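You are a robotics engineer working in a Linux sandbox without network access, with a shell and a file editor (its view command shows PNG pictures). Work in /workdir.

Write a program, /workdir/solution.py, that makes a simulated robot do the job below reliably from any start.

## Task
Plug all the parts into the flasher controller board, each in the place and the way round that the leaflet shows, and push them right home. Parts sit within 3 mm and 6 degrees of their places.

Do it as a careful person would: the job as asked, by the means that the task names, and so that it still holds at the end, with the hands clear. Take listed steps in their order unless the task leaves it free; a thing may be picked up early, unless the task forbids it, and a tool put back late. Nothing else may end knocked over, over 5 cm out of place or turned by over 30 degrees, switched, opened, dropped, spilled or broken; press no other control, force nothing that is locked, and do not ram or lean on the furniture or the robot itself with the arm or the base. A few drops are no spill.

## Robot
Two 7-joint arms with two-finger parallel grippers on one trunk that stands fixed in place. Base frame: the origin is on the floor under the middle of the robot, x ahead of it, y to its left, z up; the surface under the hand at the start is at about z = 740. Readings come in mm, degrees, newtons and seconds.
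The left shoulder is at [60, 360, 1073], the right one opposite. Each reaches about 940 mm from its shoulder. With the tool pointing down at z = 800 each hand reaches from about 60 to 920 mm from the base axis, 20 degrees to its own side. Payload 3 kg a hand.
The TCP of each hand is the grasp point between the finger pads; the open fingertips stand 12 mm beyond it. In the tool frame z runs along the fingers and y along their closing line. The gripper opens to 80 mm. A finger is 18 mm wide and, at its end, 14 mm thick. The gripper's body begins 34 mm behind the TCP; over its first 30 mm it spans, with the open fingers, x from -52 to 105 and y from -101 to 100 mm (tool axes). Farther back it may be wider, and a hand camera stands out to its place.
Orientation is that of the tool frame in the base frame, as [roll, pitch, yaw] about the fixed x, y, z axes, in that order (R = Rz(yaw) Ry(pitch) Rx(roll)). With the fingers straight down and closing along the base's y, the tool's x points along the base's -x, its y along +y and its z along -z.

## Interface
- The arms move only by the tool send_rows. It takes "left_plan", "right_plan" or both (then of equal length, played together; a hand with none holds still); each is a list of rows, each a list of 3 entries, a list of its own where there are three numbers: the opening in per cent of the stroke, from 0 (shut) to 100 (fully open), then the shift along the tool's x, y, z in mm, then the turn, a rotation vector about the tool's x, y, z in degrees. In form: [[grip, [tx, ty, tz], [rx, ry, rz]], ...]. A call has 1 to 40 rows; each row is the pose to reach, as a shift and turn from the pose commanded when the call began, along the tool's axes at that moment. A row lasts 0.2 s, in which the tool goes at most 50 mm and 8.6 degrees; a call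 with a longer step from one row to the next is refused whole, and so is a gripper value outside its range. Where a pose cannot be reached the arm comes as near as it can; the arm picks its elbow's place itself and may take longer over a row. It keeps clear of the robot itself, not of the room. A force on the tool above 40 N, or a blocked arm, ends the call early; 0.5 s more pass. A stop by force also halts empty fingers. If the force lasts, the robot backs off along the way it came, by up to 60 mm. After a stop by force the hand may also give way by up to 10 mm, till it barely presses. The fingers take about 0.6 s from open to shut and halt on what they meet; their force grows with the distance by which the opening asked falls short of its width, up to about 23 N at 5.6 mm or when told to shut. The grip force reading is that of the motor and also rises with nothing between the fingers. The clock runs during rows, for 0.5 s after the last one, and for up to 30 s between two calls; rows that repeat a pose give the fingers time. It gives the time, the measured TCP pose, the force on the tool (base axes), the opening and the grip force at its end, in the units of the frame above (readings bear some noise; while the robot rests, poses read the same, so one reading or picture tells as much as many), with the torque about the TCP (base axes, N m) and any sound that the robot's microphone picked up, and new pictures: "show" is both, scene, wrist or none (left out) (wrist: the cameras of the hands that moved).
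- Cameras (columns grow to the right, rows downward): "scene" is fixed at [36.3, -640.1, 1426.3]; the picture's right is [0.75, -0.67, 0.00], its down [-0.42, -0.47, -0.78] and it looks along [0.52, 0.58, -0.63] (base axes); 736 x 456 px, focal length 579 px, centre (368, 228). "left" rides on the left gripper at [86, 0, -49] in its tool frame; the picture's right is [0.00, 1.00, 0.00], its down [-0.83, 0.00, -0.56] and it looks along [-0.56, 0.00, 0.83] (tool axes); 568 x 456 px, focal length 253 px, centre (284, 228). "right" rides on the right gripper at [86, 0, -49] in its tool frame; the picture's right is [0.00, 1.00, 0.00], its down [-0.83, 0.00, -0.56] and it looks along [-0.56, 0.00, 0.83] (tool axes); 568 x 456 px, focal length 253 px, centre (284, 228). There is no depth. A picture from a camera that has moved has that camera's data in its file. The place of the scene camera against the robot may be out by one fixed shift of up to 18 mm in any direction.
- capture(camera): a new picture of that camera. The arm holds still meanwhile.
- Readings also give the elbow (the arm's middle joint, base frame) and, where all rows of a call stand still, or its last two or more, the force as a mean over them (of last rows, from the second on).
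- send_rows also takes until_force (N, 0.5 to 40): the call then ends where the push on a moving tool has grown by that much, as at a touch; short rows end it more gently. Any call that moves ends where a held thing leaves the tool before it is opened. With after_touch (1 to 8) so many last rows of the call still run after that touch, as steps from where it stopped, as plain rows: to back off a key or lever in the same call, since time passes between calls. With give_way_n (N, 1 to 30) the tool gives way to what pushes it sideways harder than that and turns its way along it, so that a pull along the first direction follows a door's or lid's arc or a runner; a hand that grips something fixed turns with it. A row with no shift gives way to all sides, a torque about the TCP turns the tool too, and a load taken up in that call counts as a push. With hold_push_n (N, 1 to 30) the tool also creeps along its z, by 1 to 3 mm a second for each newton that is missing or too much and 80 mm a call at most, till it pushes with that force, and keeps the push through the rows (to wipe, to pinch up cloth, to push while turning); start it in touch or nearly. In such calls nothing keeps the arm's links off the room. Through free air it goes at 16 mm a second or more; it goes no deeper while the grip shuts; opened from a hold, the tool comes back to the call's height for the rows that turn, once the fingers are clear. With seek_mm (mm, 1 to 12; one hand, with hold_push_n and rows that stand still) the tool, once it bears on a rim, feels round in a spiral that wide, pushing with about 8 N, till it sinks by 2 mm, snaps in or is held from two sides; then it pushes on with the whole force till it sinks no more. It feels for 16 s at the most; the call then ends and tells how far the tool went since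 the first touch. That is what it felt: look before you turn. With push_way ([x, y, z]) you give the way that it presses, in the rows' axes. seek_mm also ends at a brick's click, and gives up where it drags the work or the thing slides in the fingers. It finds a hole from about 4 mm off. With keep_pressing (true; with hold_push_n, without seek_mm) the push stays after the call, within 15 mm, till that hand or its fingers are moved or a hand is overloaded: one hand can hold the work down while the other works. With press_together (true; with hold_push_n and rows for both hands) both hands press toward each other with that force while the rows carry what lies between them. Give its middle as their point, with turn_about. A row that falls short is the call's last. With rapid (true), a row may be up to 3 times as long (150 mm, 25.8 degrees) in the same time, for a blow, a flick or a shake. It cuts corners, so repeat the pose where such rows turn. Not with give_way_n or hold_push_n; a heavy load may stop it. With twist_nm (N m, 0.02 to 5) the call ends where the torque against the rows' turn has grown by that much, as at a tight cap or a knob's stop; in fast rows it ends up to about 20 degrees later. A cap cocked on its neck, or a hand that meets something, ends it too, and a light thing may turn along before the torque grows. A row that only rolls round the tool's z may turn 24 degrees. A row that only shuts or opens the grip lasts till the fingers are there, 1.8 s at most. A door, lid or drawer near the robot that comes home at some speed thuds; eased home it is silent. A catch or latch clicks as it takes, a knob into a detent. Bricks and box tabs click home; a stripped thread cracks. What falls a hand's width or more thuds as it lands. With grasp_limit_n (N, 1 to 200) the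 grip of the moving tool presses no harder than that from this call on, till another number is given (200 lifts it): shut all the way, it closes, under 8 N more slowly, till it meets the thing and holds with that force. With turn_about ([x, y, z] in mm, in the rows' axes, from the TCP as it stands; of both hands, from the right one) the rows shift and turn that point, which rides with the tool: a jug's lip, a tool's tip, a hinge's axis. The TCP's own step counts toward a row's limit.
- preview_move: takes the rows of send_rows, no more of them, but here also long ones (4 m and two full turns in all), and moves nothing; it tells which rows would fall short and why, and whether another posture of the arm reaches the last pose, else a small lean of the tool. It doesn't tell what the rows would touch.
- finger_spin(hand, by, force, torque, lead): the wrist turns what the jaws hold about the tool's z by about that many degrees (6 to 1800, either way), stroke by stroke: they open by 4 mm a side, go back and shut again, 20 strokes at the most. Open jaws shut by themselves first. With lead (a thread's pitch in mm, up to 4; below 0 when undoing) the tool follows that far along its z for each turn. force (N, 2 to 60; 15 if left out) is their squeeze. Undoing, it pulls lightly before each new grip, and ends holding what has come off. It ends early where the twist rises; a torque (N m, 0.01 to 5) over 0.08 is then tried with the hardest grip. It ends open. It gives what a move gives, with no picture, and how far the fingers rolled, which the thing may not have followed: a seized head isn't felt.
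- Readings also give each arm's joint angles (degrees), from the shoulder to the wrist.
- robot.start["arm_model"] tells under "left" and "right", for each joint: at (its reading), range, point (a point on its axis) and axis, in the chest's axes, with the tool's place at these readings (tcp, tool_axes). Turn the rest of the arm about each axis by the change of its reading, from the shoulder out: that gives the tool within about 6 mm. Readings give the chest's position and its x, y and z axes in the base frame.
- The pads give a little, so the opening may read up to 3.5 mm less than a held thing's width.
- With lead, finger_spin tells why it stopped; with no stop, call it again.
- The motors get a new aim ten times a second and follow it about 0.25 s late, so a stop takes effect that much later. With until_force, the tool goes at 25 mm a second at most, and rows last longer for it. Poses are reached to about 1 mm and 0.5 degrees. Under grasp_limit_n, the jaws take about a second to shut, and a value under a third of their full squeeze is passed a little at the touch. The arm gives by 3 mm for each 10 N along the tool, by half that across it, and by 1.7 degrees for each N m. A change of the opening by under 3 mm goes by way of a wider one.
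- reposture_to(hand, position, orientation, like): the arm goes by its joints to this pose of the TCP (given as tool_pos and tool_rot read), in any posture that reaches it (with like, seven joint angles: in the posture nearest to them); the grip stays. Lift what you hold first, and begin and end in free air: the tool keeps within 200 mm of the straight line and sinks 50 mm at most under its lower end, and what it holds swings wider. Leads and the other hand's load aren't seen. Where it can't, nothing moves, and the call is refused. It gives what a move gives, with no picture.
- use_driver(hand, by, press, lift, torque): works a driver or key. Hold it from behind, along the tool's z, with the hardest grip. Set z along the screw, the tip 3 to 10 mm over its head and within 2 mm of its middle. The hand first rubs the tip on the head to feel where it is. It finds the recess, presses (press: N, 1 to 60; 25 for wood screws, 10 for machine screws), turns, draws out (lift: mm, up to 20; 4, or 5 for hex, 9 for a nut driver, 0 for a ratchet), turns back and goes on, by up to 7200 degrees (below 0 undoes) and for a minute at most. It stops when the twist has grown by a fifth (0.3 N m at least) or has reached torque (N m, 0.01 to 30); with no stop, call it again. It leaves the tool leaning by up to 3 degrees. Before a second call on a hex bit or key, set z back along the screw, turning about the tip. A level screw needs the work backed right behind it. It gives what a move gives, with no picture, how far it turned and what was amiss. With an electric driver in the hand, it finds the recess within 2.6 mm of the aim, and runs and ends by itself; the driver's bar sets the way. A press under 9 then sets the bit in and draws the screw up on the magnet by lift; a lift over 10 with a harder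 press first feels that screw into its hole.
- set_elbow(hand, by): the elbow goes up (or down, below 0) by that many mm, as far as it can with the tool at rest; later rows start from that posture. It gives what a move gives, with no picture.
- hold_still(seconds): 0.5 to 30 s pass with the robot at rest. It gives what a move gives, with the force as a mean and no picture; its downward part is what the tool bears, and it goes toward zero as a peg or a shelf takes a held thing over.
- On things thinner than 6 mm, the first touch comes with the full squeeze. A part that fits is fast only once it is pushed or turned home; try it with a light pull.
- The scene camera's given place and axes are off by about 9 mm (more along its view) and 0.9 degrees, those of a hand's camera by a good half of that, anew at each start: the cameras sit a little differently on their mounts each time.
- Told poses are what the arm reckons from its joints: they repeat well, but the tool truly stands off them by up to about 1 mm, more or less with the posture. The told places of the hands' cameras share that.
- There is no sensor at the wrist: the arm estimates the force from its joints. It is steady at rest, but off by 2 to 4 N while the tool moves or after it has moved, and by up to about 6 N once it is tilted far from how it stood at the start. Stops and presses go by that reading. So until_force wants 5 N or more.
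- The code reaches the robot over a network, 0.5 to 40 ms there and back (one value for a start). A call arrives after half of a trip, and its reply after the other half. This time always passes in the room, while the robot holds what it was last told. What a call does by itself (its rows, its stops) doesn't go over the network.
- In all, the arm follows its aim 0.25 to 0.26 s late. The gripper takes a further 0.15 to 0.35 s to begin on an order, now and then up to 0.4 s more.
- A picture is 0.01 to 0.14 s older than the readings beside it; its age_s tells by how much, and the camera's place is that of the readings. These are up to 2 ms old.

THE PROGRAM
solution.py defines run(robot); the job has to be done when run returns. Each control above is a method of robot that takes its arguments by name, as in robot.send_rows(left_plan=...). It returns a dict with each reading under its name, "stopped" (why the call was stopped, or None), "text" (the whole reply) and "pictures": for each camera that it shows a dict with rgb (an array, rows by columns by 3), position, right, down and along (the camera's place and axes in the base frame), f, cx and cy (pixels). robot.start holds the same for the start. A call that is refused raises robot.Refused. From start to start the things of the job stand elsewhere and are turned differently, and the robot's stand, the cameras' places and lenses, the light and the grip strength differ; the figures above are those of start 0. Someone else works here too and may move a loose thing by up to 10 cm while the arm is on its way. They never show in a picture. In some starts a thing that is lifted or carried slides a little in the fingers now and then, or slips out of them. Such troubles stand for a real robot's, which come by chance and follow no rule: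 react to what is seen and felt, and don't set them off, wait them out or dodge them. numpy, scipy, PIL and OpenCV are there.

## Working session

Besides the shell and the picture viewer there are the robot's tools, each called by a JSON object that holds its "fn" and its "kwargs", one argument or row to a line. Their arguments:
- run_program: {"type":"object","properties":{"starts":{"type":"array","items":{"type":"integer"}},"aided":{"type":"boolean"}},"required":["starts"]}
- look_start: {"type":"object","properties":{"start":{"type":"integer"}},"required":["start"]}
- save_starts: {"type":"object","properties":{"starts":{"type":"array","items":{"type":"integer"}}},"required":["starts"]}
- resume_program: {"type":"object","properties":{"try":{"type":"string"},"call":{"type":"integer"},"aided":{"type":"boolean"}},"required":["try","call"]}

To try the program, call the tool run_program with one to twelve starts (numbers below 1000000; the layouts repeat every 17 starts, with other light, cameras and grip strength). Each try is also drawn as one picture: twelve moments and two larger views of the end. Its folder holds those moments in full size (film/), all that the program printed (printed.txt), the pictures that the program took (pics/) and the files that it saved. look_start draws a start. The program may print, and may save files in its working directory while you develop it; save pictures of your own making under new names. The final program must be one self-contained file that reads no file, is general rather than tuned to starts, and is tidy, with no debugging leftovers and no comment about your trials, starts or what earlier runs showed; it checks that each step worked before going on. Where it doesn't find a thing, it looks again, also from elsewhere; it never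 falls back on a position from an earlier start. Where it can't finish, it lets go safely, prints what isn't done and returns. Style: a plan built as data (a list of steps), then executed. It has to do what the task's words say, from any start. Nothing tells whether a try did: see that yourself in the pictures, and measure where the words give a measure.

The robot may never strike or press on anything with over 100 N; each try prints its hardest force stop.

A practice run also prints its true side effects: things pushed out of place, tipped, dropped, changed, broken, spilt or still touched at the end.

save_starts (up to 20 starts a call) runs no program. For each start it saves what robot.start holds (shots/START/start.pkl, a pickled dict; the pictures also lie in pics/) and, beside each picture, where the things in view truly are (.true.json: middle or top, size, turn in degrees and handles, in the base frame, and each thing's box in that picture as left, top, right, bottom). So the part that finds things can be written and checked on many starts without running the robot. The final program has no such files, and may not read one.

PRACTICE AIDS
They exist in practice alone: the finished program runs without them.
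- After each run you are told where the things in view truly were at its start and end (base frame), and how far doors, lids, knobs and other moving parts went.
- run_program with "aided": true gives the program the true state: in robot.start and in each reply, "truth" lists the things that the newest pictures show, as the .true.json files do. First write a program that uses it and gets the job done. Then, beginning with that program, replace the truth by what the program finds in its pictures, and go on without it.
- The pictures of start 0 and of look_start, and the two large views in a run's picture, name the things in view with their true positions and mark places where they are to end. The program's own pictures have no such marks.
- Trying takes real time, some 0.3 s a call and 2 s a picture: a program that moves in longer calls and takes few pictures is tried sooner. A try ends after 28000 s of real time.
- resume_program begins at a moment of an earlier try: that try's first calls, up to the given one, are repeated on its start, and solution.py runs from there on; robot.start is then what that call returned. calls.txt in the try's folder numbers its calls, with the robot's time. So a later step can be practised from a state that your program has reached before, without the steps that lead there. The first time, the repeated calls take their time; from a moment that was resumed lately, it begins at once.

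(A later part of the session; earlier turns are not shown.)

```bash
cd /workdir; wc -l src/*; cat dev/build.sh; cat src/a_geometry* src/b_shapes* src/c_kit*
```

```text
   166 src/a_geometry.py
   145 src/b_shapes.py
   129 src/c_kit.py
   251 src/d_vision.py
   171 src/e_scene.py
   262 src/f_parts.py
   229 src/g_arm.py
   360 src/h_plan.py
   259 src/i_look.py
   293 src/j_job.py
  2265 total
#!/bin/bash
cd /workdir && cat src/*.py > tmp/sol.py && if [ "$1" = install ]; then cat tmp/sol.py $2 > solution.py; fi
"""Plugs the thirteen parts into the flasher controller board, in the leaflet's order.

Lengths are in mm and angles in degrees; a pose is a 4 x 4 matrix.
"""
import contextlib
import copy
import functools
import itertools
import math
from dataclasses import dataclass, field, replace

import cv2
import numpy as np
from scipy.optimize import least_squares
from scipy.spatial import ConvexHull
from scipy.spatial.transform import Rotation

# ----------------------------------------------------------------------------------------------
# Geometry
# ----------------------------------------------------------------------------------------------

X, Y, Z = np.eye(3)


def pose(rotation=None, position=(0, 0, 0)):
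    result = np.eye(4)
    if rotation is not None:
        result[:3, :3] = rotation
    result[:3, 3] = position
    return result


def shift(*position):
    return pose(position=np.ravel(position))


def rotation_by(vector):
    """The rotation matrix of a rotation vector."""
    return cv2.Rodrigues(np.radians(np.asarray(vector, float)))[0]


def rotation_vector(rotation):
    return Rotation.from_matrix(rotation[:3, :3]).as_rotvec(degrees=True)


def turn(axis, angle):
    return pose(rotation_by(axis * angle))


def inverse(transform):
    back = transform[:3, :3].T
    return pose(back, -back @ transform[:3, 3])


def apply(transform, points):
    return np.asarray(points, float) @ transform[:3, :3].T + transform[:3, 3]


def nudged(transform, step):
    """The pose after a step (shift and rotation vector) along its own axes."""
    return transform @ pose(rotation_by(step[3:]), step[:3])


def step_between(first, second):
    relative = inverse(first) @ second
    return np.r_[relative[:3, 3], rotation_vector(relative)]


def adjoint(transform):
    """Takes a small step along a frame's own axes to the frame in which its pose is given."""
    rotation = transform[:3, :3]
    lever = np.radians(np.cross(transform[:3, 3], rotation.T).T)
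    return np.block([[rotation, lever], [np.zeros((3, 3)), rotation]])


def unit(vectors):
    return vectors / (np.linalg.norm(vectors, axis=-1, keepdims=True) + 1e-12)


def dot(first, second):
    return np.sum(first * second, axis=-1)


def distance(first, second):
    return float(np.linalg.norm(first[:3, 3] - second[:3, 3]))


def wrap(angle):
    return (angle + 180) % 360 - 180


def bearing(vector):
    return math.degrees(math.atan2(vector[1], vector[0]))


def angle_between(first, second):
    return math.degrees(math.acos(np.clip(first @ second, -1, 1)))


def tool_pose(position, yaw=0, tilt=0):
    """Fingers down; at yaw 0 the camera is on the robot's side, and a tilt above 0 raises it."""
    return shift(position) @ turn(Z, yaw) @ turn(Y, 180 + tilt)


def tool_yaw(tool):
    return bearing(tool[:3, 1]) - 90


def tool_tilt(tool):
    return math.degrees(math.atan2(tool[2, 0], -tool[2, 2]))


class Boxes:
    """A set of oriented boxes, for collision tests."""

    def __init__(self, centres=(), axes=(), halves=()):
        self.centres = np.reshape(centres, (-1, 3))
        self.axes = np.reshape(axes, (-1, 3, 3))
        self.halves = np.reshape(halves, (-1, 3))

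    @classmethod
    def spanning(cls, *spans):
        """Boxes along the axes, each given as (x0, x1, y0, y1, z0, z1)."""
        spans = np.reshape(spans, (-1, 3, 2)).astype(float)
        return cls(spans.mean(2), np.tile(np.eye(3), (len(spans), 1, 1)), np.ptp(spans, axis=2) / 2)

    def at(self, transform):
        return Boxes(apply(transform, self.centres), transform[:3, :3] @ self.axes, self.halves)

    def __add__(self, other):
        return Boxes(np.vstack([self.centres, other.centres]), np.vstack([self.axes, other.axes]),
                     np.vstack([self.halves, other.halves]))

    @property
    def lowest(self):
        return np.min(self.centres[:, 2] - dot(np.abs(self.axes[:, 2]), self.halves))

    def only(self, chosen):
        return Boxes(self.centres[chosen], self.axes[chosen], self.halves[chosen])

    def within(self, point, radius):
        return self.only(self.distances(point)[0] < radius)

    def distances(self, points):
        """How far each point is from each box."""
        local = (np.reshape(points, (-1, 3)) - self.centres[:, None]) @ self.axes
        beyond = np.maximum(np.abs(local) - self.halves[:, None], 0)
        return np.sqrt(np.einsum("bpi,bpi->pb", beyond, beyond))

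    def gap(self, other, enough=30.0):
        """The least gap to another set, by separating axes; below 0 where they overlap."""
        reach = np.linalg.norm(self.halves, axis=1)[:, None] + enough
        mine, theirs = np.nonzero(other.distances(self.centres) < reach)
        if not len(mine):
            return enough
        a, b = self.axes[mine].transpose(0, 2, 1), other.axes[theirs].transpose(0, 2, 1)
        crossed = np.cross(a[:, :, None], b[:, None]).reshape(-1, 9, 3)
        length = np.linalg.norm(crossed, axis=2, keepdims=True)
        crossed = np.where(length > 1e-3, crossed / (length + 1e-9), a[:, :1])
        ways = np.concatenate([a, b, crossed], axis=1)
        apart = np.abs(ways @ (other.centres[theirs] - self.centres[mine])[:, :, None])
        apart -= np.abs(ways @ self.axes[mine]) @ self.halves[mine][:, :, None]
        apart -= np.abs(ways @ other.axes[theirs]) @ other.halves[theirs][:, :, None]
        return min(enough, float(apart.max(axis=1).min()))




# ----------------------------------------------------------------------------------------------
# Shapes
# ----------------------------------------------------------------------------------------------

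# Each material's colour where the bench looks (140, 140, 140), and how widely its shade varies.
PALETTE = {
    "bench": (140, 140, 140, 0.12), "black": (44, 42, 41, 0.35), "white": (205, 195, 182, 0.25),
    "metal": (150, 144, 138, 0.45), "grey": (93, 91, 90, 0.3), "pink": (204, 147, 149, 0.3),
    "laminate": (40, 84, 48, 0.3), "green": (62, 112, 56, 0.35), "orange": (170, 85, 36, 0.35),
    "red": (172, 50, 44, 0.3), "yellow": (207, 165, 42, 0.3), "blue": (52, 82, 156, 0.3),
    "navy": (45, 56, 100, 0.3), "teal": (47, 81, 112, 0.3), "brass": (100, 84, 44, 0.5),
    "cream": (175, 160, 130, 0.3), "tape": (195, 168, 65, 0.2), "shadow": (100, 100, 100, 0.2),
    "unknown": (90, 90, 90, 1.0),
}
MATERIAL = {name: number for number, name in enumerate(PALETTE)}


class Solid:
    """A convex body of one material, its edges rounded by a radius."""

    def __init__(self, corners, material, rounding=0.0):
        self.corners, self.material, self.rounding = np.array(corners, float), material, rounding
        hull = ConvexHull(self.corners)
        planes, face = np.unique(hull.equations.round(5) + 0.0, axis=0, return_inverse=True)
        self.normals, self.offsets = planes[:, :3], -planes[:, 3]
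        self.edges = [(*np.intersect1d(hull.simplices[a], hull.simplices[b]), face[a], face[b])
                      for a, others in enumerate(hull.neighbors) for b in others if face[a] < face[b]]
        self.low, self.high = self.corners.min(0), self.corners.max(0)
        self.centre, self.radius = (self.low + self.high) / 2, np.linalg.norm(self.high - self.low) / 2

    def at(self, transform):
        return Solid(apply(transform, self.corners), self.material, self.rounding)


def block(x, y, z, material, rounding=0.0):
    """A box; each extent is a pair of bounds, or a width about 0."""
    spans = [span if np.ndim(span) else (-span / 2, span / 2) for span in (x, y, z)]
    return Solid(list(itertools.product(*spans)), material, rounding)


def about(middle, width):
    return middle - width / 2, middle + width / 2


def drum(radii, heights, material, sides=24):
    """A round body about z, with a radius for each height."""
    angles = np.linspace(0, 2 * np.pi, sides, endpoint=False)
    return Solid([(radius * math.cos(a), radius * math.sin(a), z)
                  for radius, z in zip(itertools.cycle(radii), heights) for a in angles], material)


def mark(x, y, z, material):
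    """A patch of colour, or the mouth of a hole, on a face that looks up."""
    return block(x, y, (z - 0.05, z + 0.05), material)


def blade(width, length, material):
    """A flat contact that hangs from the origin, broad along x, with a tapered end."""
    outline = [(width / 2, 0), (width / 2, 1.5 - length), (width / 2 - 1, -length)]
    return Solid([(side * x, y, z) for x, z in outline for side in (-1, 1) for y in (-0.4, 0.4)], material)


class Model:
    """Solids that belong together, with points spread along their edges."""

    def __init__(self, solids, spacing=1.0):
        self.solids = solids
        self.corners = np.vstack([solid.corners for solid in solids])
        self.centre = (self.corners.min(0) + self.corners.max(0)) / 2
        self.radius = np.linalg.norm(self.corners - self.centre, axis=1).max()
        self.materials = np.array([MATERIAL[solid.material] for solid in solids] + [-1])
        bulky = [solid for solid in solids if min(solid.high - solid.low) > 0.5]
        self.boxes = Boxes.spanning(*(np.c_[solid.low, solid.high] for solid in bulky))
        rows = []
        for number, solid in enumerate(solids):
            for first, second, face, other in solid.edges:
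                start, way = solid.corners[first], solid.corners[second] - solid.corners[first]
                length = np.linalg.norm(way)
                count = min(max(round(length / spacing), 1), 40)
                rows += [(*(start + way * (k + 0.5) / count), *(way / length), *solid.normals[face],
                          *solid.normals[other], min(length / count, spacing), solid.rounding, number)
                         for k in range(count if length > 0.5 else 0)]
        self.edge_points = np.array(rows)

    def cast(self, eyes, rays):
        """For rays of unit length: how far each goes, the solid it meets (or -1) and the normal there."""
        eyes = np.broadcast_to(eyes, rays.shape)
        depth, met, normal = np.full(len(rays), np.inf), np.full(len(rays), -1), np.zeros(rays.shape)
        ahead = dot(self.centre - eyes, rays)
        close = np.flatnonzero(dot(self.centre - eyes, self.centre - eyes) - ahead ** 2 < self.radius ** 2)
        if not len(close):
            return depth, met, normal
        eyes, rays = eyes[close], rays[close]
        eye_along, eye_square = dot(eyes, rays), dot(eyes, eyes)
        for number, solid in enumerate(self.solids):
            centre = solid.centre
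            miss = centre @ centre - 2 * eyes @ centre + eye_square - (rays @ centre - eye_along) ** 2
            some = np.flatnonzero(miss < solid.radius ** 2)
            if not len(some):
                continue
            slope = solid.normals @ rays[some].T + 1e-12
            cut = (solid.offsets[:, None] - solid.normals @ eyes[some].T) / slope
            enter, leave = np.where(slope < 0, cut, -np.inf), np.where(slope > 0, cut, np.inf).min(0)
            near = enter.max(0)
            hit = (near > 0) & (near < leave) & (near < depth[close[some]])
            index = close[some[hit]]
            depth[index], met[index], normal[index] = near[hit], number, solid.normals[enter[:, hit].argmax(0)]
        return depth, met, normal


@dataclass(eq=False)
class Thing:
    """A model at a pose; doubt is the covariance of a step along the pose's own axes."""
    model: Model
    pose: np.ndarray
    doubt: np.ndarray = None

    @property
    def centre(self):
        return apply(self.pose, self.model.centre)

    @property
    def boxes(self):
        return self.model.boxes.at(self.pose)


def doubt_of(where, sigmas, frame=None):
    """A pose's covariance, from deviations along a frame's axes: the base's, put at the pose, if none."""
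    frame = shift(where[:3, 3]) if frame is None else frame
    spread = adjoint(inverse(where) @ frame) * np.asarray(sigmas, float)
    return spread @ spread.T


def cast(things, eye, rays):
    """How far rays go among things, and the material (-1 for none) and normal that they meet."""
    depth, material, normal = np.full(len(rays), np.inf), np.full(len(rays), -1), np.zeros(rays.shape)
    for thing in things:
        rotation = thing.pose[:3, :3]
        reached, met, facing = thing.model.cast((eye - thing.pose[:3, 3]) @ rotation, rays @ rotation)
        nearer = reached < depth
        depth[nearer], material[nearer] = reached[nearer], thing.model.materials[met[nearer]]
        normal[nearer] = facing[nearer] @ rotation.T
    return depth, material, normal


# ----------------------------------------------------------------------------------------------
# The kit. A part's origin is where it bears on its socket; at home its axes are the board's:
# x to the right, y to the back, z up.
# ----------------------------------------------------------------------------------------------

def plug_model(poles, material):
    width, places = 5.08 * poles + 1.2, 5.08 * (np.arange(poles) - (poles - 1) / 2)
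    half = width / 2 - 1.35
    stub = [(side * (x - cut), y - math.copysign(cut, y), z) for side in (-1, 1)
            for x, y in ((half, 3.3), (half, -1.1), (half - 2.2, -3.3)) for z, cut in ((0, 0), (-7.3, 0), (-8, 0.5))]
    screw = drum([1.8], (0, 0.3), "metal", 10).at(turn(X, 90))
    return Model([block(width, 14, (0, 15), material, 0.4), Solid(stub, material)]
                 + [screw.at(shift(x, -7, 9.2)) for x in places]
                 + [mark(about(x, 3.3), (0, 4.4), 15.1, "black") for x in places])


def relay_model():
    return Model([block(23, 15.5, (0, 26), "black", 0.6), mark(about(-8.25, 4), 13.2, 26.1, "white")]
                 + [blade(6.4, 11, "brass").at(shift(x, 0, 0) @ turn(Z, 90)) for x in (-7.5, -1.4)]
                 + [blade(4.8, 11, "brass").at(shift(6.5, y, 0)) for y in (-4.2, 4.2)])


def card_model():
    return Model([block(40, 1.6, (0, 31.3), "navy"), block(27.6, 1.6, (-8.5, 0), "brass"),
                  block((-12, 8), (-3.9, -0.8), (15.5, 23.5), "black"),
                  block((12, 16.2), (-4, -0.8), (7, 20.5), "metal", 1.0)])


def fuse_model(material):
    return Model([block(18.4, 3.8, (0, 10.5), material, 0.2), block(19, 4.8, (10.5, 12.4), material, 0.3)]
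                 + [blade(5.3, 6.9, "metal").at(shift(x, 0, 0)) for x in (-4.6, 4.6)])


def buzzer_model():
    return Model([drum((11.5, 11.5, 10.4), (0, 14.9, 16), "white", 32), drum([2], (16, 16.1), "black", 12)]
                 + [blade(3.2, 8, "metal").at(shift(x, 0, 0) @ turn(Z, 90)) for x in (-6, 6)])


def knob_model():
    return Model([drum([10.9], (0, 2.3), "black"), drum((9.3, 8.3, 7.5), (2.3, 17.2, 18), "black"),
                  drum([6.75], (18, 18.1), "white")])


RELAY_SOCKET = [block(26.3, 19.3, (-12.5, 0), "grey"), mark(about(-16.1, 2.9), 16.4, -12.5, "white")]
COLUMNS = (-90, -48, -6)

# Each socket: where its part's origin belongs on the board, and its solids about that point.
SOCKETS = {
    "12 V IN": ((88, 44, 9.9), [block(24.7, 12.7, (-9.9, 0), "orange")]),
    "TIMER": ((62, 4, 10.9), [block(40.4, 9.5, (-10.9, 0), "cream")]),
    "BUZZER": ((40, -38, 9.4), [block(23.1, 12.1, (-9.4, 0), "black")]),
    "RATE": ((92, -38, 7.7), [block(13.8, 13.8, (-7.7, 0), "teal"), drum([3], (0, 9), "metal", 12)]),
    **{f"LAMP {k}": ((x, 44, 9.9), [block(19.5, 12.7, (-9.9, 0), "green")]) for k, x in enumerate(COLUMNS, 1)},
    **{f"RELAY {k}": ((x, 2, 12.5), RELAY_SOCKET) for k, x in enumerate(COLUMNS, 1)},
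    **{f"FUSE {k}": ((x, -40, 9.9), [block(23.1, 9.1, (-9.9, 0), "black")]) for k, x in enumerate(COLUMNS, 1)},
}

BOARD_HEIGHT, PLATE_HEIGHT, HOLDER_HEIGHT = 26.6, 6.3, 17.0
BOARD = Model([block(230, 130, (-1.6, 0), "laminate"),
               block(251.3, 159.6, (-BOARD_HEIGHT, PLATE_HEIGHT - BOARD_HEIGHT), "metal", 1.0),
               block((-124, -112.5), 124, (-20.3, 1.9), "black"),
               block((112.5, 124), 124, (-20.3, 1.9), "black")]
              + [solid.at(shift(place)) for place, solids in SOCKETS.values() for solid in solids], 2.0)
LEAFLET = Model([Solid([(x, y, z) for x in (-210, 210) for y, z in ((0, 0), (193, 0), (145, 265))], "white")], 10.0)
LEAFLET.boxes = Boxes.spanning((-212, 212, 0, 120, 0, 305)).at(turn(X, -28.7))
TAPE = Model([mark(13, 1600, 0.05, "tape")], 20.0)
HOLDER = Model([block(96, 136, (3, HOLDER_HEIGHT), "pink"), block(100, 140, (0, 3), "black")], 3.0)
BENCH = Model([block(4000, 4000, (-30, 0), "bench")], 500.0)


@dataclass(eq=False)
class Hold:
    """A box on a part that the fingers can pinch along the y of its frame."""
    frame: np.ndarray
    size: np.ndarray


def holds(yaws, x, y, z):
    """The holds that close across a box at these yaws; a quarter turn swaps its sides."""
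    box = block(x, y, z, "unknown")
    size = box.high - box.low
    return [Hold(shift(box.centre) @ turn(Z, yaw), size[[1, 0, 2]] if yaw == 90 and len(yaws) < 3 else size) for yaw in yaws]


@dataclass(eq=False)
class Kind:
    """A kind of part.

    turns: the yaws that leave it the same. ups: its axes that may point up at rest.
    depth: how far it goes into its socket. stands: whether it can be stood on the bench.
    """
    name: str
    model: Model
    colour: str
    turns: tuple
    ups: tuple
    holds: list
    depth: float
    stands: bool = True

    def __post_init__(self):
        self.lengthwise = Hold(shift(self.model.centre) @ turn(X, 90), np.ptp(self.model.corners, axis=0)[[0, 2, 1]])
        self.rests = [self.resting(up) for up in self.ups]

    def resting(self, up):
        """The part's pose on a floor at the origin, with that axis of its own pointing up."""
        up = unit(np.array(up, float))
        tipped = turn(unit(np.cross(up, Z)) if abs(up[2]) < 0.999 else X, angle_between(up, Z))
        foot = [*apply(tipped, self.model.centre)[:2], apply(tipped, self.model.corners)[:, 2].min()]
        return shift(-np.array(foot)) @ tipped


ROUND, ALL_ROUND = tuple(range(0, 360, 30)), range(0, 180, 15)
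ANY_FACE = (Z, -Y, Y, X, -X, -Z)
ORANGE_PLUG, GREEN_PLUG = (
    Kind(f"{colour} plug", plug_model(poles, colour), colour, (0,), ANY_FACE,
         holds((0, 90), 5.08 * poles + 1.2, 14, (0, 15)), 8) for colour, poles in (("orange", 4), ("green", 3)))
RELAY = Kind("relay", relay_model(), "black", (0,), ANY_FACE, holds((0, 90), 23, 15.5, (0, 26)), 11)
CARD = Kind("timer card", card_model(), "navy", (0,), (Z, -Y, (0, 1, 0.02)),
            holds([0], (-12, 8), (-3.9, 0.8), (15.5, 23.5)) + holds([90], 40, 1.6, (0, 31.3))
            + holds([90], (-12, 16.2), (-3.9, -0.8), (14.5, 21.5)), 8.5, stands=False)
KNOB = Kind("knob", knob_model(), "black", ROUND, (Z, (0, 1, -0.15), -Z), holds(ALL_ROUND, 10, 18, (3, 17)), 9)
BUZZER = Kind("buzzer", buzzer_model(), "white", (0, 180), (Z, Y, X, -Z), holds(ALL_ROUND, 10, 23, (0, 15)), 8)
RED_FUSE, YELLOW_FUSE, BLUE_FUSE = (
    Kind(f"{colour} fuse", fuse_model(colour), colour, (0, 180), ((0, 1, 0.035), X, -Z),
         holds((0, 90), 18.8, 4.2, (0, 12.4)), 6.9, stands=False) for colour in ("red", "yellow", "blue"))
KINDS = (ORANGE_PLUG, GREEN_PLUG, RELAY, CARD, KNOB, BUZZER, RED_FUSE, YELLOW_FUSE, BLUE_FUSE)
```

```bash
cd /workdir; cat src/g_arm* src/h_plan*
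```

```text
# ----------------------------------------------------------------------------------------------
# The arms
# ----------------------------------------------------------------------------------------------

class Trouble(Exception):
    """A step didn't work as planned."""


FULL_OPENING = 80.0
FINGERTIP = 12.0
CAMERA_PLACE = (86, 0, -49)
PAD_OUTLINE = np.float32([(9, -6), (9, FINGERTIP), (-9, FINGERTIP), (-9, -6)])
HAND_BODY = (Boxes.spanning((-22, 22, -102, 102, -42, -34), (-32, 32, -102, 102, -126, -40),
                            (-52, -28, -16, 16, -86, -46), (-50, 50, -50, 50, -270, -126))
             + Boxes.spanning((-26, 0, -15, 15, -26, 0), (-90, -26, -9, 9, -22, 2)).at(shift(99, 0, -49) @ turn(Y, -34)))
TRUNK = Boxes.spanning((-200, 150, -220, 220, 0, 1500))
LINK_RADIUS = 62.0
READY_HEIGHT = 1000.0
PARKED_JOINTS = (-30, -26, 0, 148, 0, 58, -30)
# Ways to hold the upper arm, the most natural first: where it leans to, from the arm's plane, and how far.
LEANS = ((0, 0), (-40, 25), (40, 25), (-40, -25), (40, -25), (-75, 40), (75, 40), (-75, -40), (75, -40))


@functools.lru_cache(maxsize=None)
def finger_boxes(opening):
    slices = ((9, 0, 14, -7, FINGERTIP), (10.5, 2, 21, -14, -3), (10.5, 2, 28, -34, -14))
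    return Boxes.spanning(*((-x, x, *sorted((side * (opening / 2 + inner), side * (opening / 2 + outer))), low, high)
                            for x, inner, outer, low, high in slices for side in (-1, 1)))


def glide(start, end, swing=None, step=45.0, angle=8.0):
    """Poses from one to another, easing in and out; swing is the change of yaw, the short way if None."""
    swing = wrap(tool_yaw(end) - tool_yaw(start)) if swing is None else swing
    travel, rest = end[:3, 3] - start[:3, 3], rotation_vector(inverse(turn(Z, swing) @ start) @ end)
    count = math.ceil(max(np.linalg.norm(travel) / step, math.hypot(swing, np.linalg.norm(rest)) / angle) - 0.001)
    speeds = np.r_[0.5, np.ones(count - 1), 0.5] if count else []
    return [pose(rotation_by(Z * swing * share) @ start[:3, :3] @ rotation_by(rest * share), start[:3, 3] + travel * share)
            for share in np.cumsum(speeds) / count]


def raised(tool, height):
    return shift(0, 0, height) @ tool


class Linkage:
    """An arm's joints, to tell ahead how it will follow a path. Each row of joint angles is one posture."""

    def __init__(self, model, chest):
        self.rest, self.limits = np.array(model["at"]), np.array(model["range"])
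        self.limits[3, 0] = 22
        points, axes = apply(chest, [*model["point"], model["tcp"]]), unit(np.array(model["axis"]) @ chest[:3, :3].T)
        self.shoulder, self.spans, self.axes = points[0], np.diff(points, axis=0), axes
        self.crosses = np.cross(np.eye(3), axes[:, None])
        self.tool_axes = chest[:3, :3] @ Rotation.from_matrix(np.transpose(model["tool_axes"])).as_matrix()

    def posed(self, joints):
        """The tool's axes, a point on each joint's axis followed by the TCP, and the joints' axes."""
        angles = np.radians(joints - self.rest)[..., None, None]
        turns = np.eye(3) + np.sin(angles) * self.crosses + (1 - np.cos(angles)) * (self.crosses @ self.crosses)
        rotations = np.stack(list(itertools.accumulate(turns.swapaxes(0, 1), np.matmul)), axis=1)
        spans, axes = (np.einsum("nkij,kj->nki", rotations, vectors) for vectors in (self.spans, self.axes))
        points = self.shoulder + np.insert(spans.cumsum(1), 0, 0, axis=1)
        return rotations[:, -1] @ self.tool_axes, points, axes

    def solve(self, joints, target, rounds):
        """Takes postures to a pose with the least turning of the joints, as the arm does. Tells which got there."""
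        for _ in range(rounds):
            rotation, points, axes = self.posed(joints)
            miss = np.c_[(target[:3, 3] - points[:, -1]) / 1000, np.cross(rotation, target[:3, :3], axis=-2).sum(-1) / 2]
            slopes = np.dstack([np.cross(axes, points[:, -1:] - points[:, :-1]) / 1000, axes])
            step = slopes @ np.linalg.solve(slopes.swapaxes(1, 2) @ slopes + 1e-6 * np.eye(6), miss[..., None])
            joints = joints + np.degrees(step[..., 0]).clip(-25, 25)
        return joints, np.abs(miss).max(1) < 0.002

    def spare(self, joints):
        """How far each posture is from the end of a joint's range."""
        return np.minimum(joints - self.limits[:, 0], self.limits[:, 1] - joints).min(1)

    def links(self, joints):
        """The middles of balls that cover the forearm and the wrist."""
        points = self.posed(joints)[1]
        return np.linspace(points[:, 3], points[:, 4], 5, axis=1)[:, 2:]


@dataclass(eq=False)
class Camera:
    """A hand's camera: its told and its true pose on the tool, and its colour cast."""
    told: np.ndarray
    mount: np.ndarray
    tint: np.ndarray = 1.0
    pad_point: np.ndarray = None


def told_pose(shot):
    axes = np.transpose([shot["right"], shot["down"], shot["along"]])
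    return pose(Rotation.from_matrix(axes).as_matrix(), shot["position"])


@dataclass(eq=False)
class Load:
    """A part in a hand, its pose in the tool's axes; the width at which it was pinched, and the tool's pose then."""
    part: Part
    width: float
    pick: np.ndarray

    def tool_for(self, goal):
        return goal @ inverse(self.part.pose)


class Arm:
    """One arm. reading is the robot's latest reply, which both arms share."""

    def __init__(self, robot, name, reading):
        self.robot, self.name, self.reading = robot, name, reading
        self.side = 1 if name == "left" else -1
        chest = pose(np.transpose(reading["chest axes"]), reading["chest position"])
        self.linkage = Linkage(robot.start["arm_model"][name], chest)
        self.camera = Camera(*[inverse(self.tool) @ told_pose(robot.start["pictures"][name])] * 2)
        self.opening, self.load, self.sounds = FULL_OPENING, None, ""
        self.parking = tool_pose((400, 560 * self.side, 1050))
        self.keep_out = Boxes.spanning((150, 520, *about(-560 * self.side, 260), 1020, 1700))

    @property
    def tool(self):
        rotation = Rotation.from_euler("xyz", self.reading[f"{self.name}_tool_rot"], degrees=True)
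        return pose(rotation.as_matrix(), self.reading[f"{self.name}_tool_pos"])

    @property
    def joints(self):
        return np.array(self.reading[f"{self.name}_joint angles"])

    @property
    def width(self):
        return self.reading[f"{self.name}_width"]

    @property
    def fingers(self):
        """The boxes of the fingers and of what they hold, in the tool's axes."""
        return finger_boxes(round(max(self.opening, self.width))) + (self.load.part.boxes if self.load else Boxes())

    @property
    def held(self):
        """The part in the hand, as it stands in the room."""
        return self.load.part.at(self.tool @ self.load.part.pose)

    @property
    def lost_load(self):
        return self.width < min(self.load.width - 2.5, 1.0)

    def reaches(self, tool):
        """Whether the wrist, which lies to one side of the tool's axis, would be within the arm's length."""
        x, y, z = apply(inverse(tool), self.linkage.shoulder)
        return math.hypot(math.hypot(x, y) - 88, z + 207) < 716

    def ready_for(self, tool):
        """The pose, high over the bench, from which the hand sets out for another and to which it goes back."""
        return tool_pose((500, self.side * np.clip(self.side * tool[1, 3], 60, 400), READY_HEIGHT), tool_yaw(tool))

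    def postures_at(self, tool):
        """Postures with the fingers pointing about down at a pose, the most natural first."""
        heading = -self.side * bearing(tool[:3, 3] - self.linkage.shoulder)
        roll = wrap(heading + self.side * tool_yaw(tool) + 45) - 45
        guesses = [(heading + way, lean, -way, 120, 0, 60, roll + turns) for turns in (0, -360, 360) for way, lean in LEANS
                   if abs(roll + turns + 45) < 215]
        joints, reached = self.linkage.solve(np.array(guesses), tool, 8)
        return joints[reached & (self.linkage.spare(joints) > 8)]

    def call(self, control, **arguments):
        """One call of the robot's. Gives why it stopped, or None."""
        try:
            reply = control(**arguments)
        except self.robot.Refused as refusal:
            raise Trouble(f"a move was refused: {refusal}") from refusal
        self.reading.update(reply)
        self.sounds += str(reply.get("heard", ""))
        return reply["stopped"]

    def send(self, poses, **options):
        """Takes the tool through poses in one call."""
        steps, grip = [step_between(self.tool, where).tolist() for where in poses], 100 * self.opening / FULL_OPENING
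        return self.call(self.robot.send_rows, **{f"{self.name}_plan": [[grip, step[:3], step[3:]] for step in steps]}, **options)

    def reposture(self, tool, joints):
        """Goes to a pose by the joints, which undoes the drift that they gather from move to move."""
        orientation = Rotation.from_matrix(tool[:3, :3]).as_euler("xyz", degrees=True)
        if self.call(self.robot.reposture_to, hand=self.name, position=tool[:3, 3].tolist(),
                     orientation=orientation.tolist(), like=[float(angle) for angle in joints]):
            raise Trouble(f"the {self.name} arm was held up")

    def move(self, path):
        """Goes along a path in free air."""
        while path:
            turned = np.array([np.linalg.norm(step_between(self.tool, where)[3:]) for where in path[:40]])
            count = len(turned) if turned.max() < 165 else int(np.argmax(turned >= 165))
            stopped, end = self.send(path[:count]), path[count - 1]
            if not stopped and 3 < distance(self.tool, end) < 20:
                stopped = self.send(glide(self.tool, end))
            if stopped or distance(self.tool, end) > 6:
                raise Trouble(f"the {self.name} arm was held up: {stopped or 'out of reach'}")
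            path = path[count:]

    def move_to(self, target):
        """Goes straight to a pose close by."""
        self.move(glide(self.tool, target, step=20, angle=5))

    def feel(self, target, force, slowly=4.0):
        """Goes up or down to a pose, the last stretch slowly. Tells whether it met that force on the way."""
        before = raised(target, np.clip(self.tool[2, 3] - target[2, 3], -slowly, slowly))
        path = glide(self.tool, before, step=5, angle=2) + glide(before, target, step=1.2)
        return self.send(path[:40] or [target], until_force=force) is not None

    def seek(self, force, radius):
        """Feels round for the hole under what it holds, and pushes down into it."""
        self.send([self.tool] * 2, hold_push_n=force, seek_mm=radius, push_way=(-self.tool[2, :3]).tolist())

    def slide(self, by, force):
        """Goes sideways while it keeps pushing down."""
        self.send(glide(self.tool, shift(by) @ self.tool, step=4), hold_push_n=force, push_way=(-self.tool[2, :3]).tolist())

    def grip(self, opening):
        self.opening = float(np.clip(opening, 0, FULL_OPENING))
        if self.send([self.tool] * 2):
            self.send([self.tool] * 2)

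    def picture(self):
        shot = self.robot.capture(camera=self.name)["pictures"][self.name]
        return Picture(shot, self.camera, told_pose(shot) @ inverse(self.camera.told), self.width)


# ----------------------------------------------------------------------------------------------
# Planning how a part is taken and put
# ----------------------------------------------------------------------------------------------

HOVER = 50.0
RELEASE = 6.0
EASY_REACH = 560.0
PLAIN_TILTS = (-30, -22, -15, 0, 15, 22, 30)
TIPPING_TILTS = (-44, -40, -36, -33, -30, -27, 38, 42, 45, 48, 50, 52, 55, 58)


@dataclass(eq=False)
class Scene:
    """What is known to be on the bench.

    placed: the kind of part in each socket that is done. free: the cells where a part may be set down.
    """
    board: Thing
    placed: dict
    fittings: list = field(default_factory=list)
    loose: list = field(default_factory=list)
    clutter: Boxes = field(default_factory=Boxes)
    free: np.ndarray = None

    def __post_init__(self):
        self.level = self.board.pose[2, 3] - BOARD_HEIGHT
        self.bench = Thing(BENCH, shift(0, 0, self.level))

    def board_shows_in(self, picture):
        corners = apply(self.board.pose, list(itertools.product((-80, 80), (-40, 40), [0])))
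        return picture.inside(picture.project(corners)).all()

    def home(self, socket):
        return self.board.pose @ shift(SOCKETS[socket][0])

    def things(self, *left_out):
        placed = [Part(kind.model, self.home(socket), kind=kind) for socket, kind in self.placed.items()]
        return [thing for thing in (self.bench, self.board, *self.fittings, *placed, *self.loose) if thing not in left_out]

    def obstacles(self, *left_out):
        """The boxes of everything but the bench itself."""
        return sum((thing.boxes for thing in self.things(self.bench, *left_out)), self.clutter + TRUNK)

    def spots(self, near, obstacles):
        """Roomy places on the bare bench, well apart, those in easy reach and near a point first."""
        inland = cv2.distanceTransform(np.pad(np.uint8(self.free), 1), cv2.DIST_L2, 3)[1:-1, 1:-1] * CELL
        places = CELLS[::2, ::2][inland[::2, ::2] > 60]
        places = np.c_[places, np.full(len(places), self.level)]
        room = obstacles.distances(places + 10 * Z).min(1)
        costs = np.hypot(1.5 * (places[:, 0] - EASY_REACH), places[:, 1] - near[1]) - 5 * np.minimum(room, 70)
        chosen = []
        for number in np.argsort(costs):
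            if len(chosen) < 7 and room[number] > 38 and all(math.dist(places[number], other) > 80 for other in chosen):
                chosen.append(places[number])
        return chosen


@dataclass(eq=False)
class Grasp:
    """A way to take a part.

    pick: the tool's pose. held: the part's pose in the tool's axes once it is pinched.
    span: the room that the part takes between the open fingers. grounded: whether they go down till they touch.
    """
    hold: Hold
    pick: np.ndarray
    held: np.ndarray
    span: float
    grounded: bool
    worth: float
    opening: float = 0.0

    @property
    def width(self):
        return self.hold.size[1]


@dataclass(eq=False)
class Move:
    """A part's way to a goal pose: into its socket, or to a spot from which that is easier."""
    arm: Arm
    grasp: Grasp
    goal: np.ndarray
    plugs_in: bool
    course: "Course" = None


def pinched(held, hold):
    """A part's pose in the tool's axes, squared up and centred as the closing fingers leave it."""
    frame = held @ hold.frame
    axis = frame[:3, 1] * np.sign(frame[1, 1])
    squaring = turn(unit(np.cross(axis, Y)), angle_between(axis, Y))
    return shift(frame[:3, 3] * (1, 0, 1)) @ squaring @ shift(-frame[:3, 3]) @ held


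def grasps_of(part, tilts, skews=(0,), holds=None):
    """All ways to pinch a part where it lies, with the fingers closing level; askew, they may turn it as they shut."""
    corners = apply(part.pose, part.model.corners)
    for hold, half_turn, skew in itertools.product(holds or part.kind.holds, (0, 180), skews):
        frame = part.pose @ hold.frame
        if abs(frame[2, 1]) > 0.3:
            continue
        yaw = bearing(frame[:3, 1]) - 90 + half_turn + skew
        level = inverse(shift(frame[:3, 3]) @ turn(Z, yaw))
        box = apply(level @ frame, list(itertools.product(*zip(-hold.size / 2, hold.size / 2))))
        beyond = np.abs(apply(inverse(frame), corners)[:, 1]) > hold.size[1] / 2 + 3
        floor = (corners[beyond, 2].max() if beyond.any() else corners[:, 2].min()) - frame[2, 3]
        face, across = cv2.convexHull(np.float32(box[:, ::2])), apply(level, corners[~beyond])[:, 1]
        span, aside, slant = np.ptp(across), (across.min() + across.max()) / 2, abs(skew) / 15 + 3 * abs(frame[2, 1])
        depths = np.arange(max(floor + 0.3, box[:, 2].min() - 2), box[:, 2].max() - 2, 2.0)[::-1][:8]
        for tilt in tilts:
            pad = apply(tool_pose((0, 0, 0), 0, tilt), np.insert(PAD_OUTLINE, 1, 0, axis=1))[:, ::2]
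            lean = math.sin(math.radians(tilt))
            for depth, along in itertools.product(depths, np.arange(-3, 13.1, 2) * np.sign(lean) if tilt else (0,)):
                offset = np.array([along, depth - pad[:, 1].min()])
                area, patch = cv2.intersectConvexConvex(np.float32(pad + offset), face)
                if area > 0.2 * min(cv2.contourArea(face), 180):
                    pick = inverse(level) @ tool_pose((offset[0], aside, offset[1]), 0, tilt)
                    middle = apply(inverse(level @ part.pose), np.insert(patch.mean(axis=(0, 1)), 1, 0))
                    worth = 2 * math.log(min(area, 170)) - 0.15 * math.hypot(*middle[:2]) - slant
                    yield Grasp(hold, pick, pinched(inverse(pick) @ part.pose, hold), span, depth < floor + 1, worth)


def comfort(tool, fingers, obstacles, level):
    """How roomy and easy a pose of the hand is; minus infinity where it would touch something."""
    tilt, body, fingers = tool_tilt(tool), HAND_BODY.at(tool), fingers.at(tool)
    over_bench, tips_over_bench = body.lowest - level, fingers.lowest - level
    if over_bench < 2.5 or tips_over_bench < -0.6:
        return -np.inf
    finger_gap = fingers.gap(obstacles, 5)
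    body_gap = min(body.gap(obstacles, 14), over_bench) if finger_gap > 0.9 else 0
    if body_gap < 2.5:
        return -np.inf
    return math.log(finger_gap) + math.log(body_gap) + 0.1 * min(tips_over_bench, 4) - abs(tilt) / 50


def has_room(tool, fingers, scene):
    """Whether the hand would touch nothing at a pose."""
    hand = (HAND_BODY + fingers).at(tool)
    return hand.lowest > scene.level - 4 and hand.gap(scene.obstacles()) > -1.5


def awkwardness(arm, tool):
    """What counts against an arm for a pose: reaching across, and turning its wrist far."""
    yaw = wrap(tool_yaw(tool) + 65 * arm.side) - 65 * arm.side
    return max(60 - arm.side * tool[1, 3], 0) / 200 + (abs(yaw + 20 * arm.side) / 150) ** 2


def hover_over(tool):
    return raised(tool, HOVER)


def routes(start, goal, boxes, obstacles):
    """Paths that go up, across and down with boxes that ride with the tool kept clear; the lowest first."""
    short = wrap(tool_yaw(goal) - tool_yaw(start))
    margin = min(15, *(max(boxes.at(where).gap(obstacles), 3) + 4 for where in (start, goal)))
    swings = [short] + [short - math.copysign(360, short)] * (abs(short) > 30)
    for level in min(start[2, 3], goal[2, 3]) + np.array([0, 25, 55, 100, 160, 230]):
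        above, over = (raised(where, max(level - where[2, 3], 0)) for where in (start, goal))
        for swing, upright in itertools.product(swings, (False, True)):
            halfway = tool_pose((above + over)[:3, 3] / 2, tool_yaw(start) + swing / 2)
            legs = [(above, halfway, swing / 2), (halfway, over, swing / 2)] if upright else [(above, over, swing)]
            across = [where for leg in legs for where in glide(*leg)]
            if all(boxes.at(where).gap(obstacles) >= margin for where in across):
                yield [where for leg in (glide(start, above), across, glide(over, goal)) for where in leg + leg[-1:]]


@dataclass(eq=False)
class Course:
    """A hand's path, with the postures in which its arm gets through, as they are first and last; false if none.

    caution: 1 for a plan, which needs something to spare, and 0 for a move that is about to be made.
    """
    arm: Arm
    obstacles: Boxes
    level: float
    path: list
    first: np.ndarray
    last: np.ndarray
    caution: int

    @classmethod
    def from_here(cls, arm, scene, left_out=None):
        joints = arm.joints[None]
        return cls(arm, scene.obstacles(left_out) + arm.keep_out, scene.level, [arm.tool], joints, joints, 0)

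    @classmethod
    def afresh(cls, arm, scene, tool, left_out=None):
        """Begins at the ready pose for another pose, in any posture."""
        joints = arm.postures_at(arm.ready_for(tool))
        return cls(arm, scene.obstacles(left_out) + arm.keep_out, scene.level, [arm.ready_for(tool)], joints, joints, 1)

    def __bool__(self):
        return len(self.first) > 0

    def along(self, path):
        """Keeps the postures that reach all along a path, whip no joint round and keep the links clear."""
        linkage, first, last = self.arm.linkage, self.first, self.last
        for target in path:
            joints, good = linkage.solve(last, target, 3)
            links = linkage.links(joints)
            room = np.minimum(self.obstacles.distances(links).min(1).reshape(-1, 3), links[..., 2] - self.level).min(1)
            good &= (np.abs(joints - last).max(1) < 26 - 3 * self.caution) & (linkage.spare(joints) > 2 + 4 * self.caution)
            good &= room > LINK_RADIUS + 8 * self.caution
            first, last = first[good], joints[good]
            if not good.any():
                break
        return replace(self, path=self.path + path, first=first, last=last)

    def to(self, goal, carried, dip=0.0):
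        """Goes on to a pose with the fingers and what they hold, so that the tool can go down by dip from there."""
        dive = glide(goal, raised(goal, -dip))
        for path in itertools.islice(routes(self.path[-1], goal, HAND_BODY + carried, self.obstacles), 8 * bool(self)):
            further = self.along(path + dive + dive[::-1] + [goal])
            if further:
                return replace(further, path=self.path + path)
        return replace(self, first=self.first[:0], last=self.last[:0])

    def over(self, tool, carried):
        return self.to(hover_over(tool), carried, HOVER)

    def away(self, carried):
        return self.to(self.arm.ready_for(self.path[-1]), carried)


class Planner:
    """Finds the next move for one part."""

    def __init__(self, scene, arms, part, socket, tried):
        self.scene, self.arms, self.part, self.tried = scene, arms, part, tried
        self.left_out, self.obstacles, self.level = part, scene.obstacles(part), scene.level
        self.homes = [scene.home(socket) @ turn(Z, yaw) for yaw in part.kind.turns]
        self.visited = {}

    def near(self, where):
        return self.obstacles.within(where[:3, 3], 330)

    def picks(self, grasps):
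        """The grasps for which there is room, with the opening to come with; the best of each direction."""
        best, around = {}, self.near(self.part.pose)
        for grasp in sorted(grasps, key=lambda grasp: -grasp.worth):
            key = round(tool_yaw(grasp.pick)), round(tool_tilt(grasp.pick))
            record = best[key].worth if key in best else -np.inf
            if grasp.worth + 6 <= record or not any(arm.reaches(grasp.pick) for arm in self.arms):
                continue
            rating, margin = max((comfort(grasp.pick, finger_boxes(round(grasp.span + 2 * margin)), around, self.level)
                                  + math.log(margin), margin) for margin in (2, 4.5))
            rating -= 2 * sum(np.abs(step_between(grasp.pick, pick)).max() < 10 for pick in self.tried
                              if distance(grasp.pick, pick) < 10)
            if grasp.worth + rating > record:
                best[key] = replace(grasp, worth=grasp.worth + rating, opening=grasp.span + 2 * margin)
        return list(best.values())

    def put_comfort(self, grasp, goal, around):
        put = goal @ inverse(grasp.held)
        fingers = finger_boxes(round(grasp.width)) + finger_boxes(round(grasp.width + RELEASE))
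        return comfort(put, fingers, around, self.level) if -48 < tool_tilt(put) < 66 and abs(put[2, 1]) < 0.1 else -np.inf

    def first_leg(self, arm, grasp):
        """The course up to where the part is taken."""
        key = arm.name, grasp.pick.tobytes()
        if key not in self.visited:
            course = Course.afresh(arm, self.scene, grasp.pick, self.left_out)
            self.visited[key] = course.over(grasp.pick, finger_boxes(round(grasp.opening)))
        return self.visited[key]

    def works(self, move):
        """Gives a move its course to the part, on to the goal and away; tells whether there is one."""
        fingers = finger_boxes(round(move.grasp.width))
        carried = fingers + self.part.model.boxes.at(move.grasp.held)
        course = self.first_leg(move.arm, move.grasp)
        move.course = course.over(move.goal @ inverse(move.grasp.held), carried).away(fingers)
        return bool(move.course)

    def ranked(self, options, plugs_in):
        """Moves for pairs of grasp and goal with their ratings, the best first."""
        rated_moves = [(rating - awkwardness(arm, grasp.pick) - awkwardness(arm, goal @ inverse(grasp.held)),
                        Move(arm, grasp, goal, plugs_in))
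                       for rating, grasp, goal in options if rating > -np.inf for arm in self.arms
                       if arm.reaches(grasp.pick) and arm.reaches(goal @ inverse(grasp.held))]
        return [move for _, move in sorted(rated_moves, key=lambda pair: -pair[0])]

    def direct(self):
        """The best move that takes the part straight into its socket, or None."""
        if self.part.kind is BUZZER and not self.part.blades_seen:
            return None
        around = self.near(self.homes[0])
        for tilts in ((0,), (-30, -15, 15, 30)) if self.part.upright else (TIPPING_TILTS,):
            options = []
            for home in self.homes[:2] if len(self.homes) < 3 else self.homes[::3]:
                grasps = [replace(grasp, worth=grasp.worth + self.put_comfort(grasp, home, around))
                          for grasp in grasps_of(self.part, tilts)]
                options += [(grasp.worth, grasp, home) for grasp in self.picks(grasps)]
            move = next(filter(self.works, self.ranked(options, True)[:12]), None)
            if move:
                return move
        return None

    def to_spots(self, rest, *ways):
        """Moves that work and that set the part down in the open, resting like that; the best first."""
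        flat, options, tried = shift(0, 0, self.level) @ rest, [], []
        grasps = [replace(grasp, worth=grasp.worth + self.put_comfort(grasp, flat, Boxes()))
                  for grasp in grasps_of(self.part, *ways)]
        grasps = (grasp for grasp in sorted(self.picks(grasps), key=lambda grasp: -grasp.worth)[:30]
                  if any(arm.reaches(grasp.pick) and self.first_leg(arm, grasp) for arm in self.arms))
        grasps = list(itertools.islice(grasps, 8))
        spots = self.scene.spots((self.part.centre + 2 * self.homes[0][:3, 3]) / 3, self.obstacles) if grasps else []
        for number, spot in enumerate(spots):
            around = self.near(shift(spot))
            for goal in (shift(spot) @ turn(Z, yaw) @ rest for yaw in range(0, 360, 45)):
                options += [(grasp.worth + self.put_comfort(grasp, goal, around) - 0.2 * number, grasp, goal)
                            for grasp in grasps]
        for move in self.ranked(options, False):
            like_it = sum(1 + (move.goal is other.goal) for other in tried if np.allclose(move.goal[:3, :3], other.goal[:3, :3]))
            if like_it < 1 + len(tried) // 6 and len(tried) < 36 and self.first_leg(move.arm, move.grasp):
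                tried.append(move)
                if self.works(move):
                    yield move

    def on_a_side(self):
        """Moves that tip the part on to a side; the hand has to stay a little higher than the part comes to lie."""
        sides = [rest for rest in self.part.kind.rests if abs(rest[2, 2]) < 0.5]
        return itertools.chain.from_iterable(self.to_spots(raised(rest, 4), TIPPING_TILTS) for rest in sides)

    def turning_over(self):
        """Moves that bring the part a quarter turn nearer to standing on the bench."""
        if self.part.pose[2, 2] < -0.5:
            return self.on_a_side()
        stands = self.part.kind.stands and not self.part.upright
        return self.to_spots(self.part.kind.rests[0], TIPPING_TILTS) if stands else iter(())

    def shifting(self):
        """Moves that bring the part into the open, resting as it does if it can."""
        if self.part.upright and not self.part.kind.stands:
            return self.on_a_side()
        as_it_lies = max(self.part.kind.rests, key=lambda rest: rest[2, :3] @ self.part.pose[2, :3])
        ways = itertools.product(([0], (-10, 10, -20, 20), (-30, 30)), (None, [self.part.kind.lengthwise]))
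        return itertools.chain.from_iterable(self.to_spots(as_it_lies, PLAIN_TILTS, *way) for way in ways)

    def toppling(self):
        """Moves that stand a card, which lies on its chip, on an edge so that it falls over on its back."""
        on_its_chip = self.part.kind is CARD and self.part.pose[2, 1] > 0.5
        leanings = [raised(CARD.resting((0, -0.14, end)), 4) for end in (1, -1) if on_its_chip]
        return itertools.chain.from_iterable(self.to_spots(rest, TIPPING_TILTS) for rest in leanings)

    def leads_on(self, move):
        """Whether the part could be turned over or plugged in from where a move leaves it."""
        later = copy.copy(self)
        later.part = self.part.at(move.goal).settled_on(self.level)
        later.part.blades_seen = later.part.upright
        return any(later.turning_over()) or bool(later.direct()) or any(later.toppling())

    def next_move(self):
        """The first move of the shortest way into the socket, or else any move; None if there is none."""
        turns, spare_turns = itertools.tee(itertools.islice(self.turning_over(), 12))
        shifts, spare_shifts = itertools.tee(itertools.islice(self.shifting(), 20))
        detours = itertools.chain(self.toppling(), filter(self.leads_on, shifts), spare_turns, spare_shifts)
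        return next(filter(self.leads_on, turns), None) or self.direct() or next(detours, None)
```

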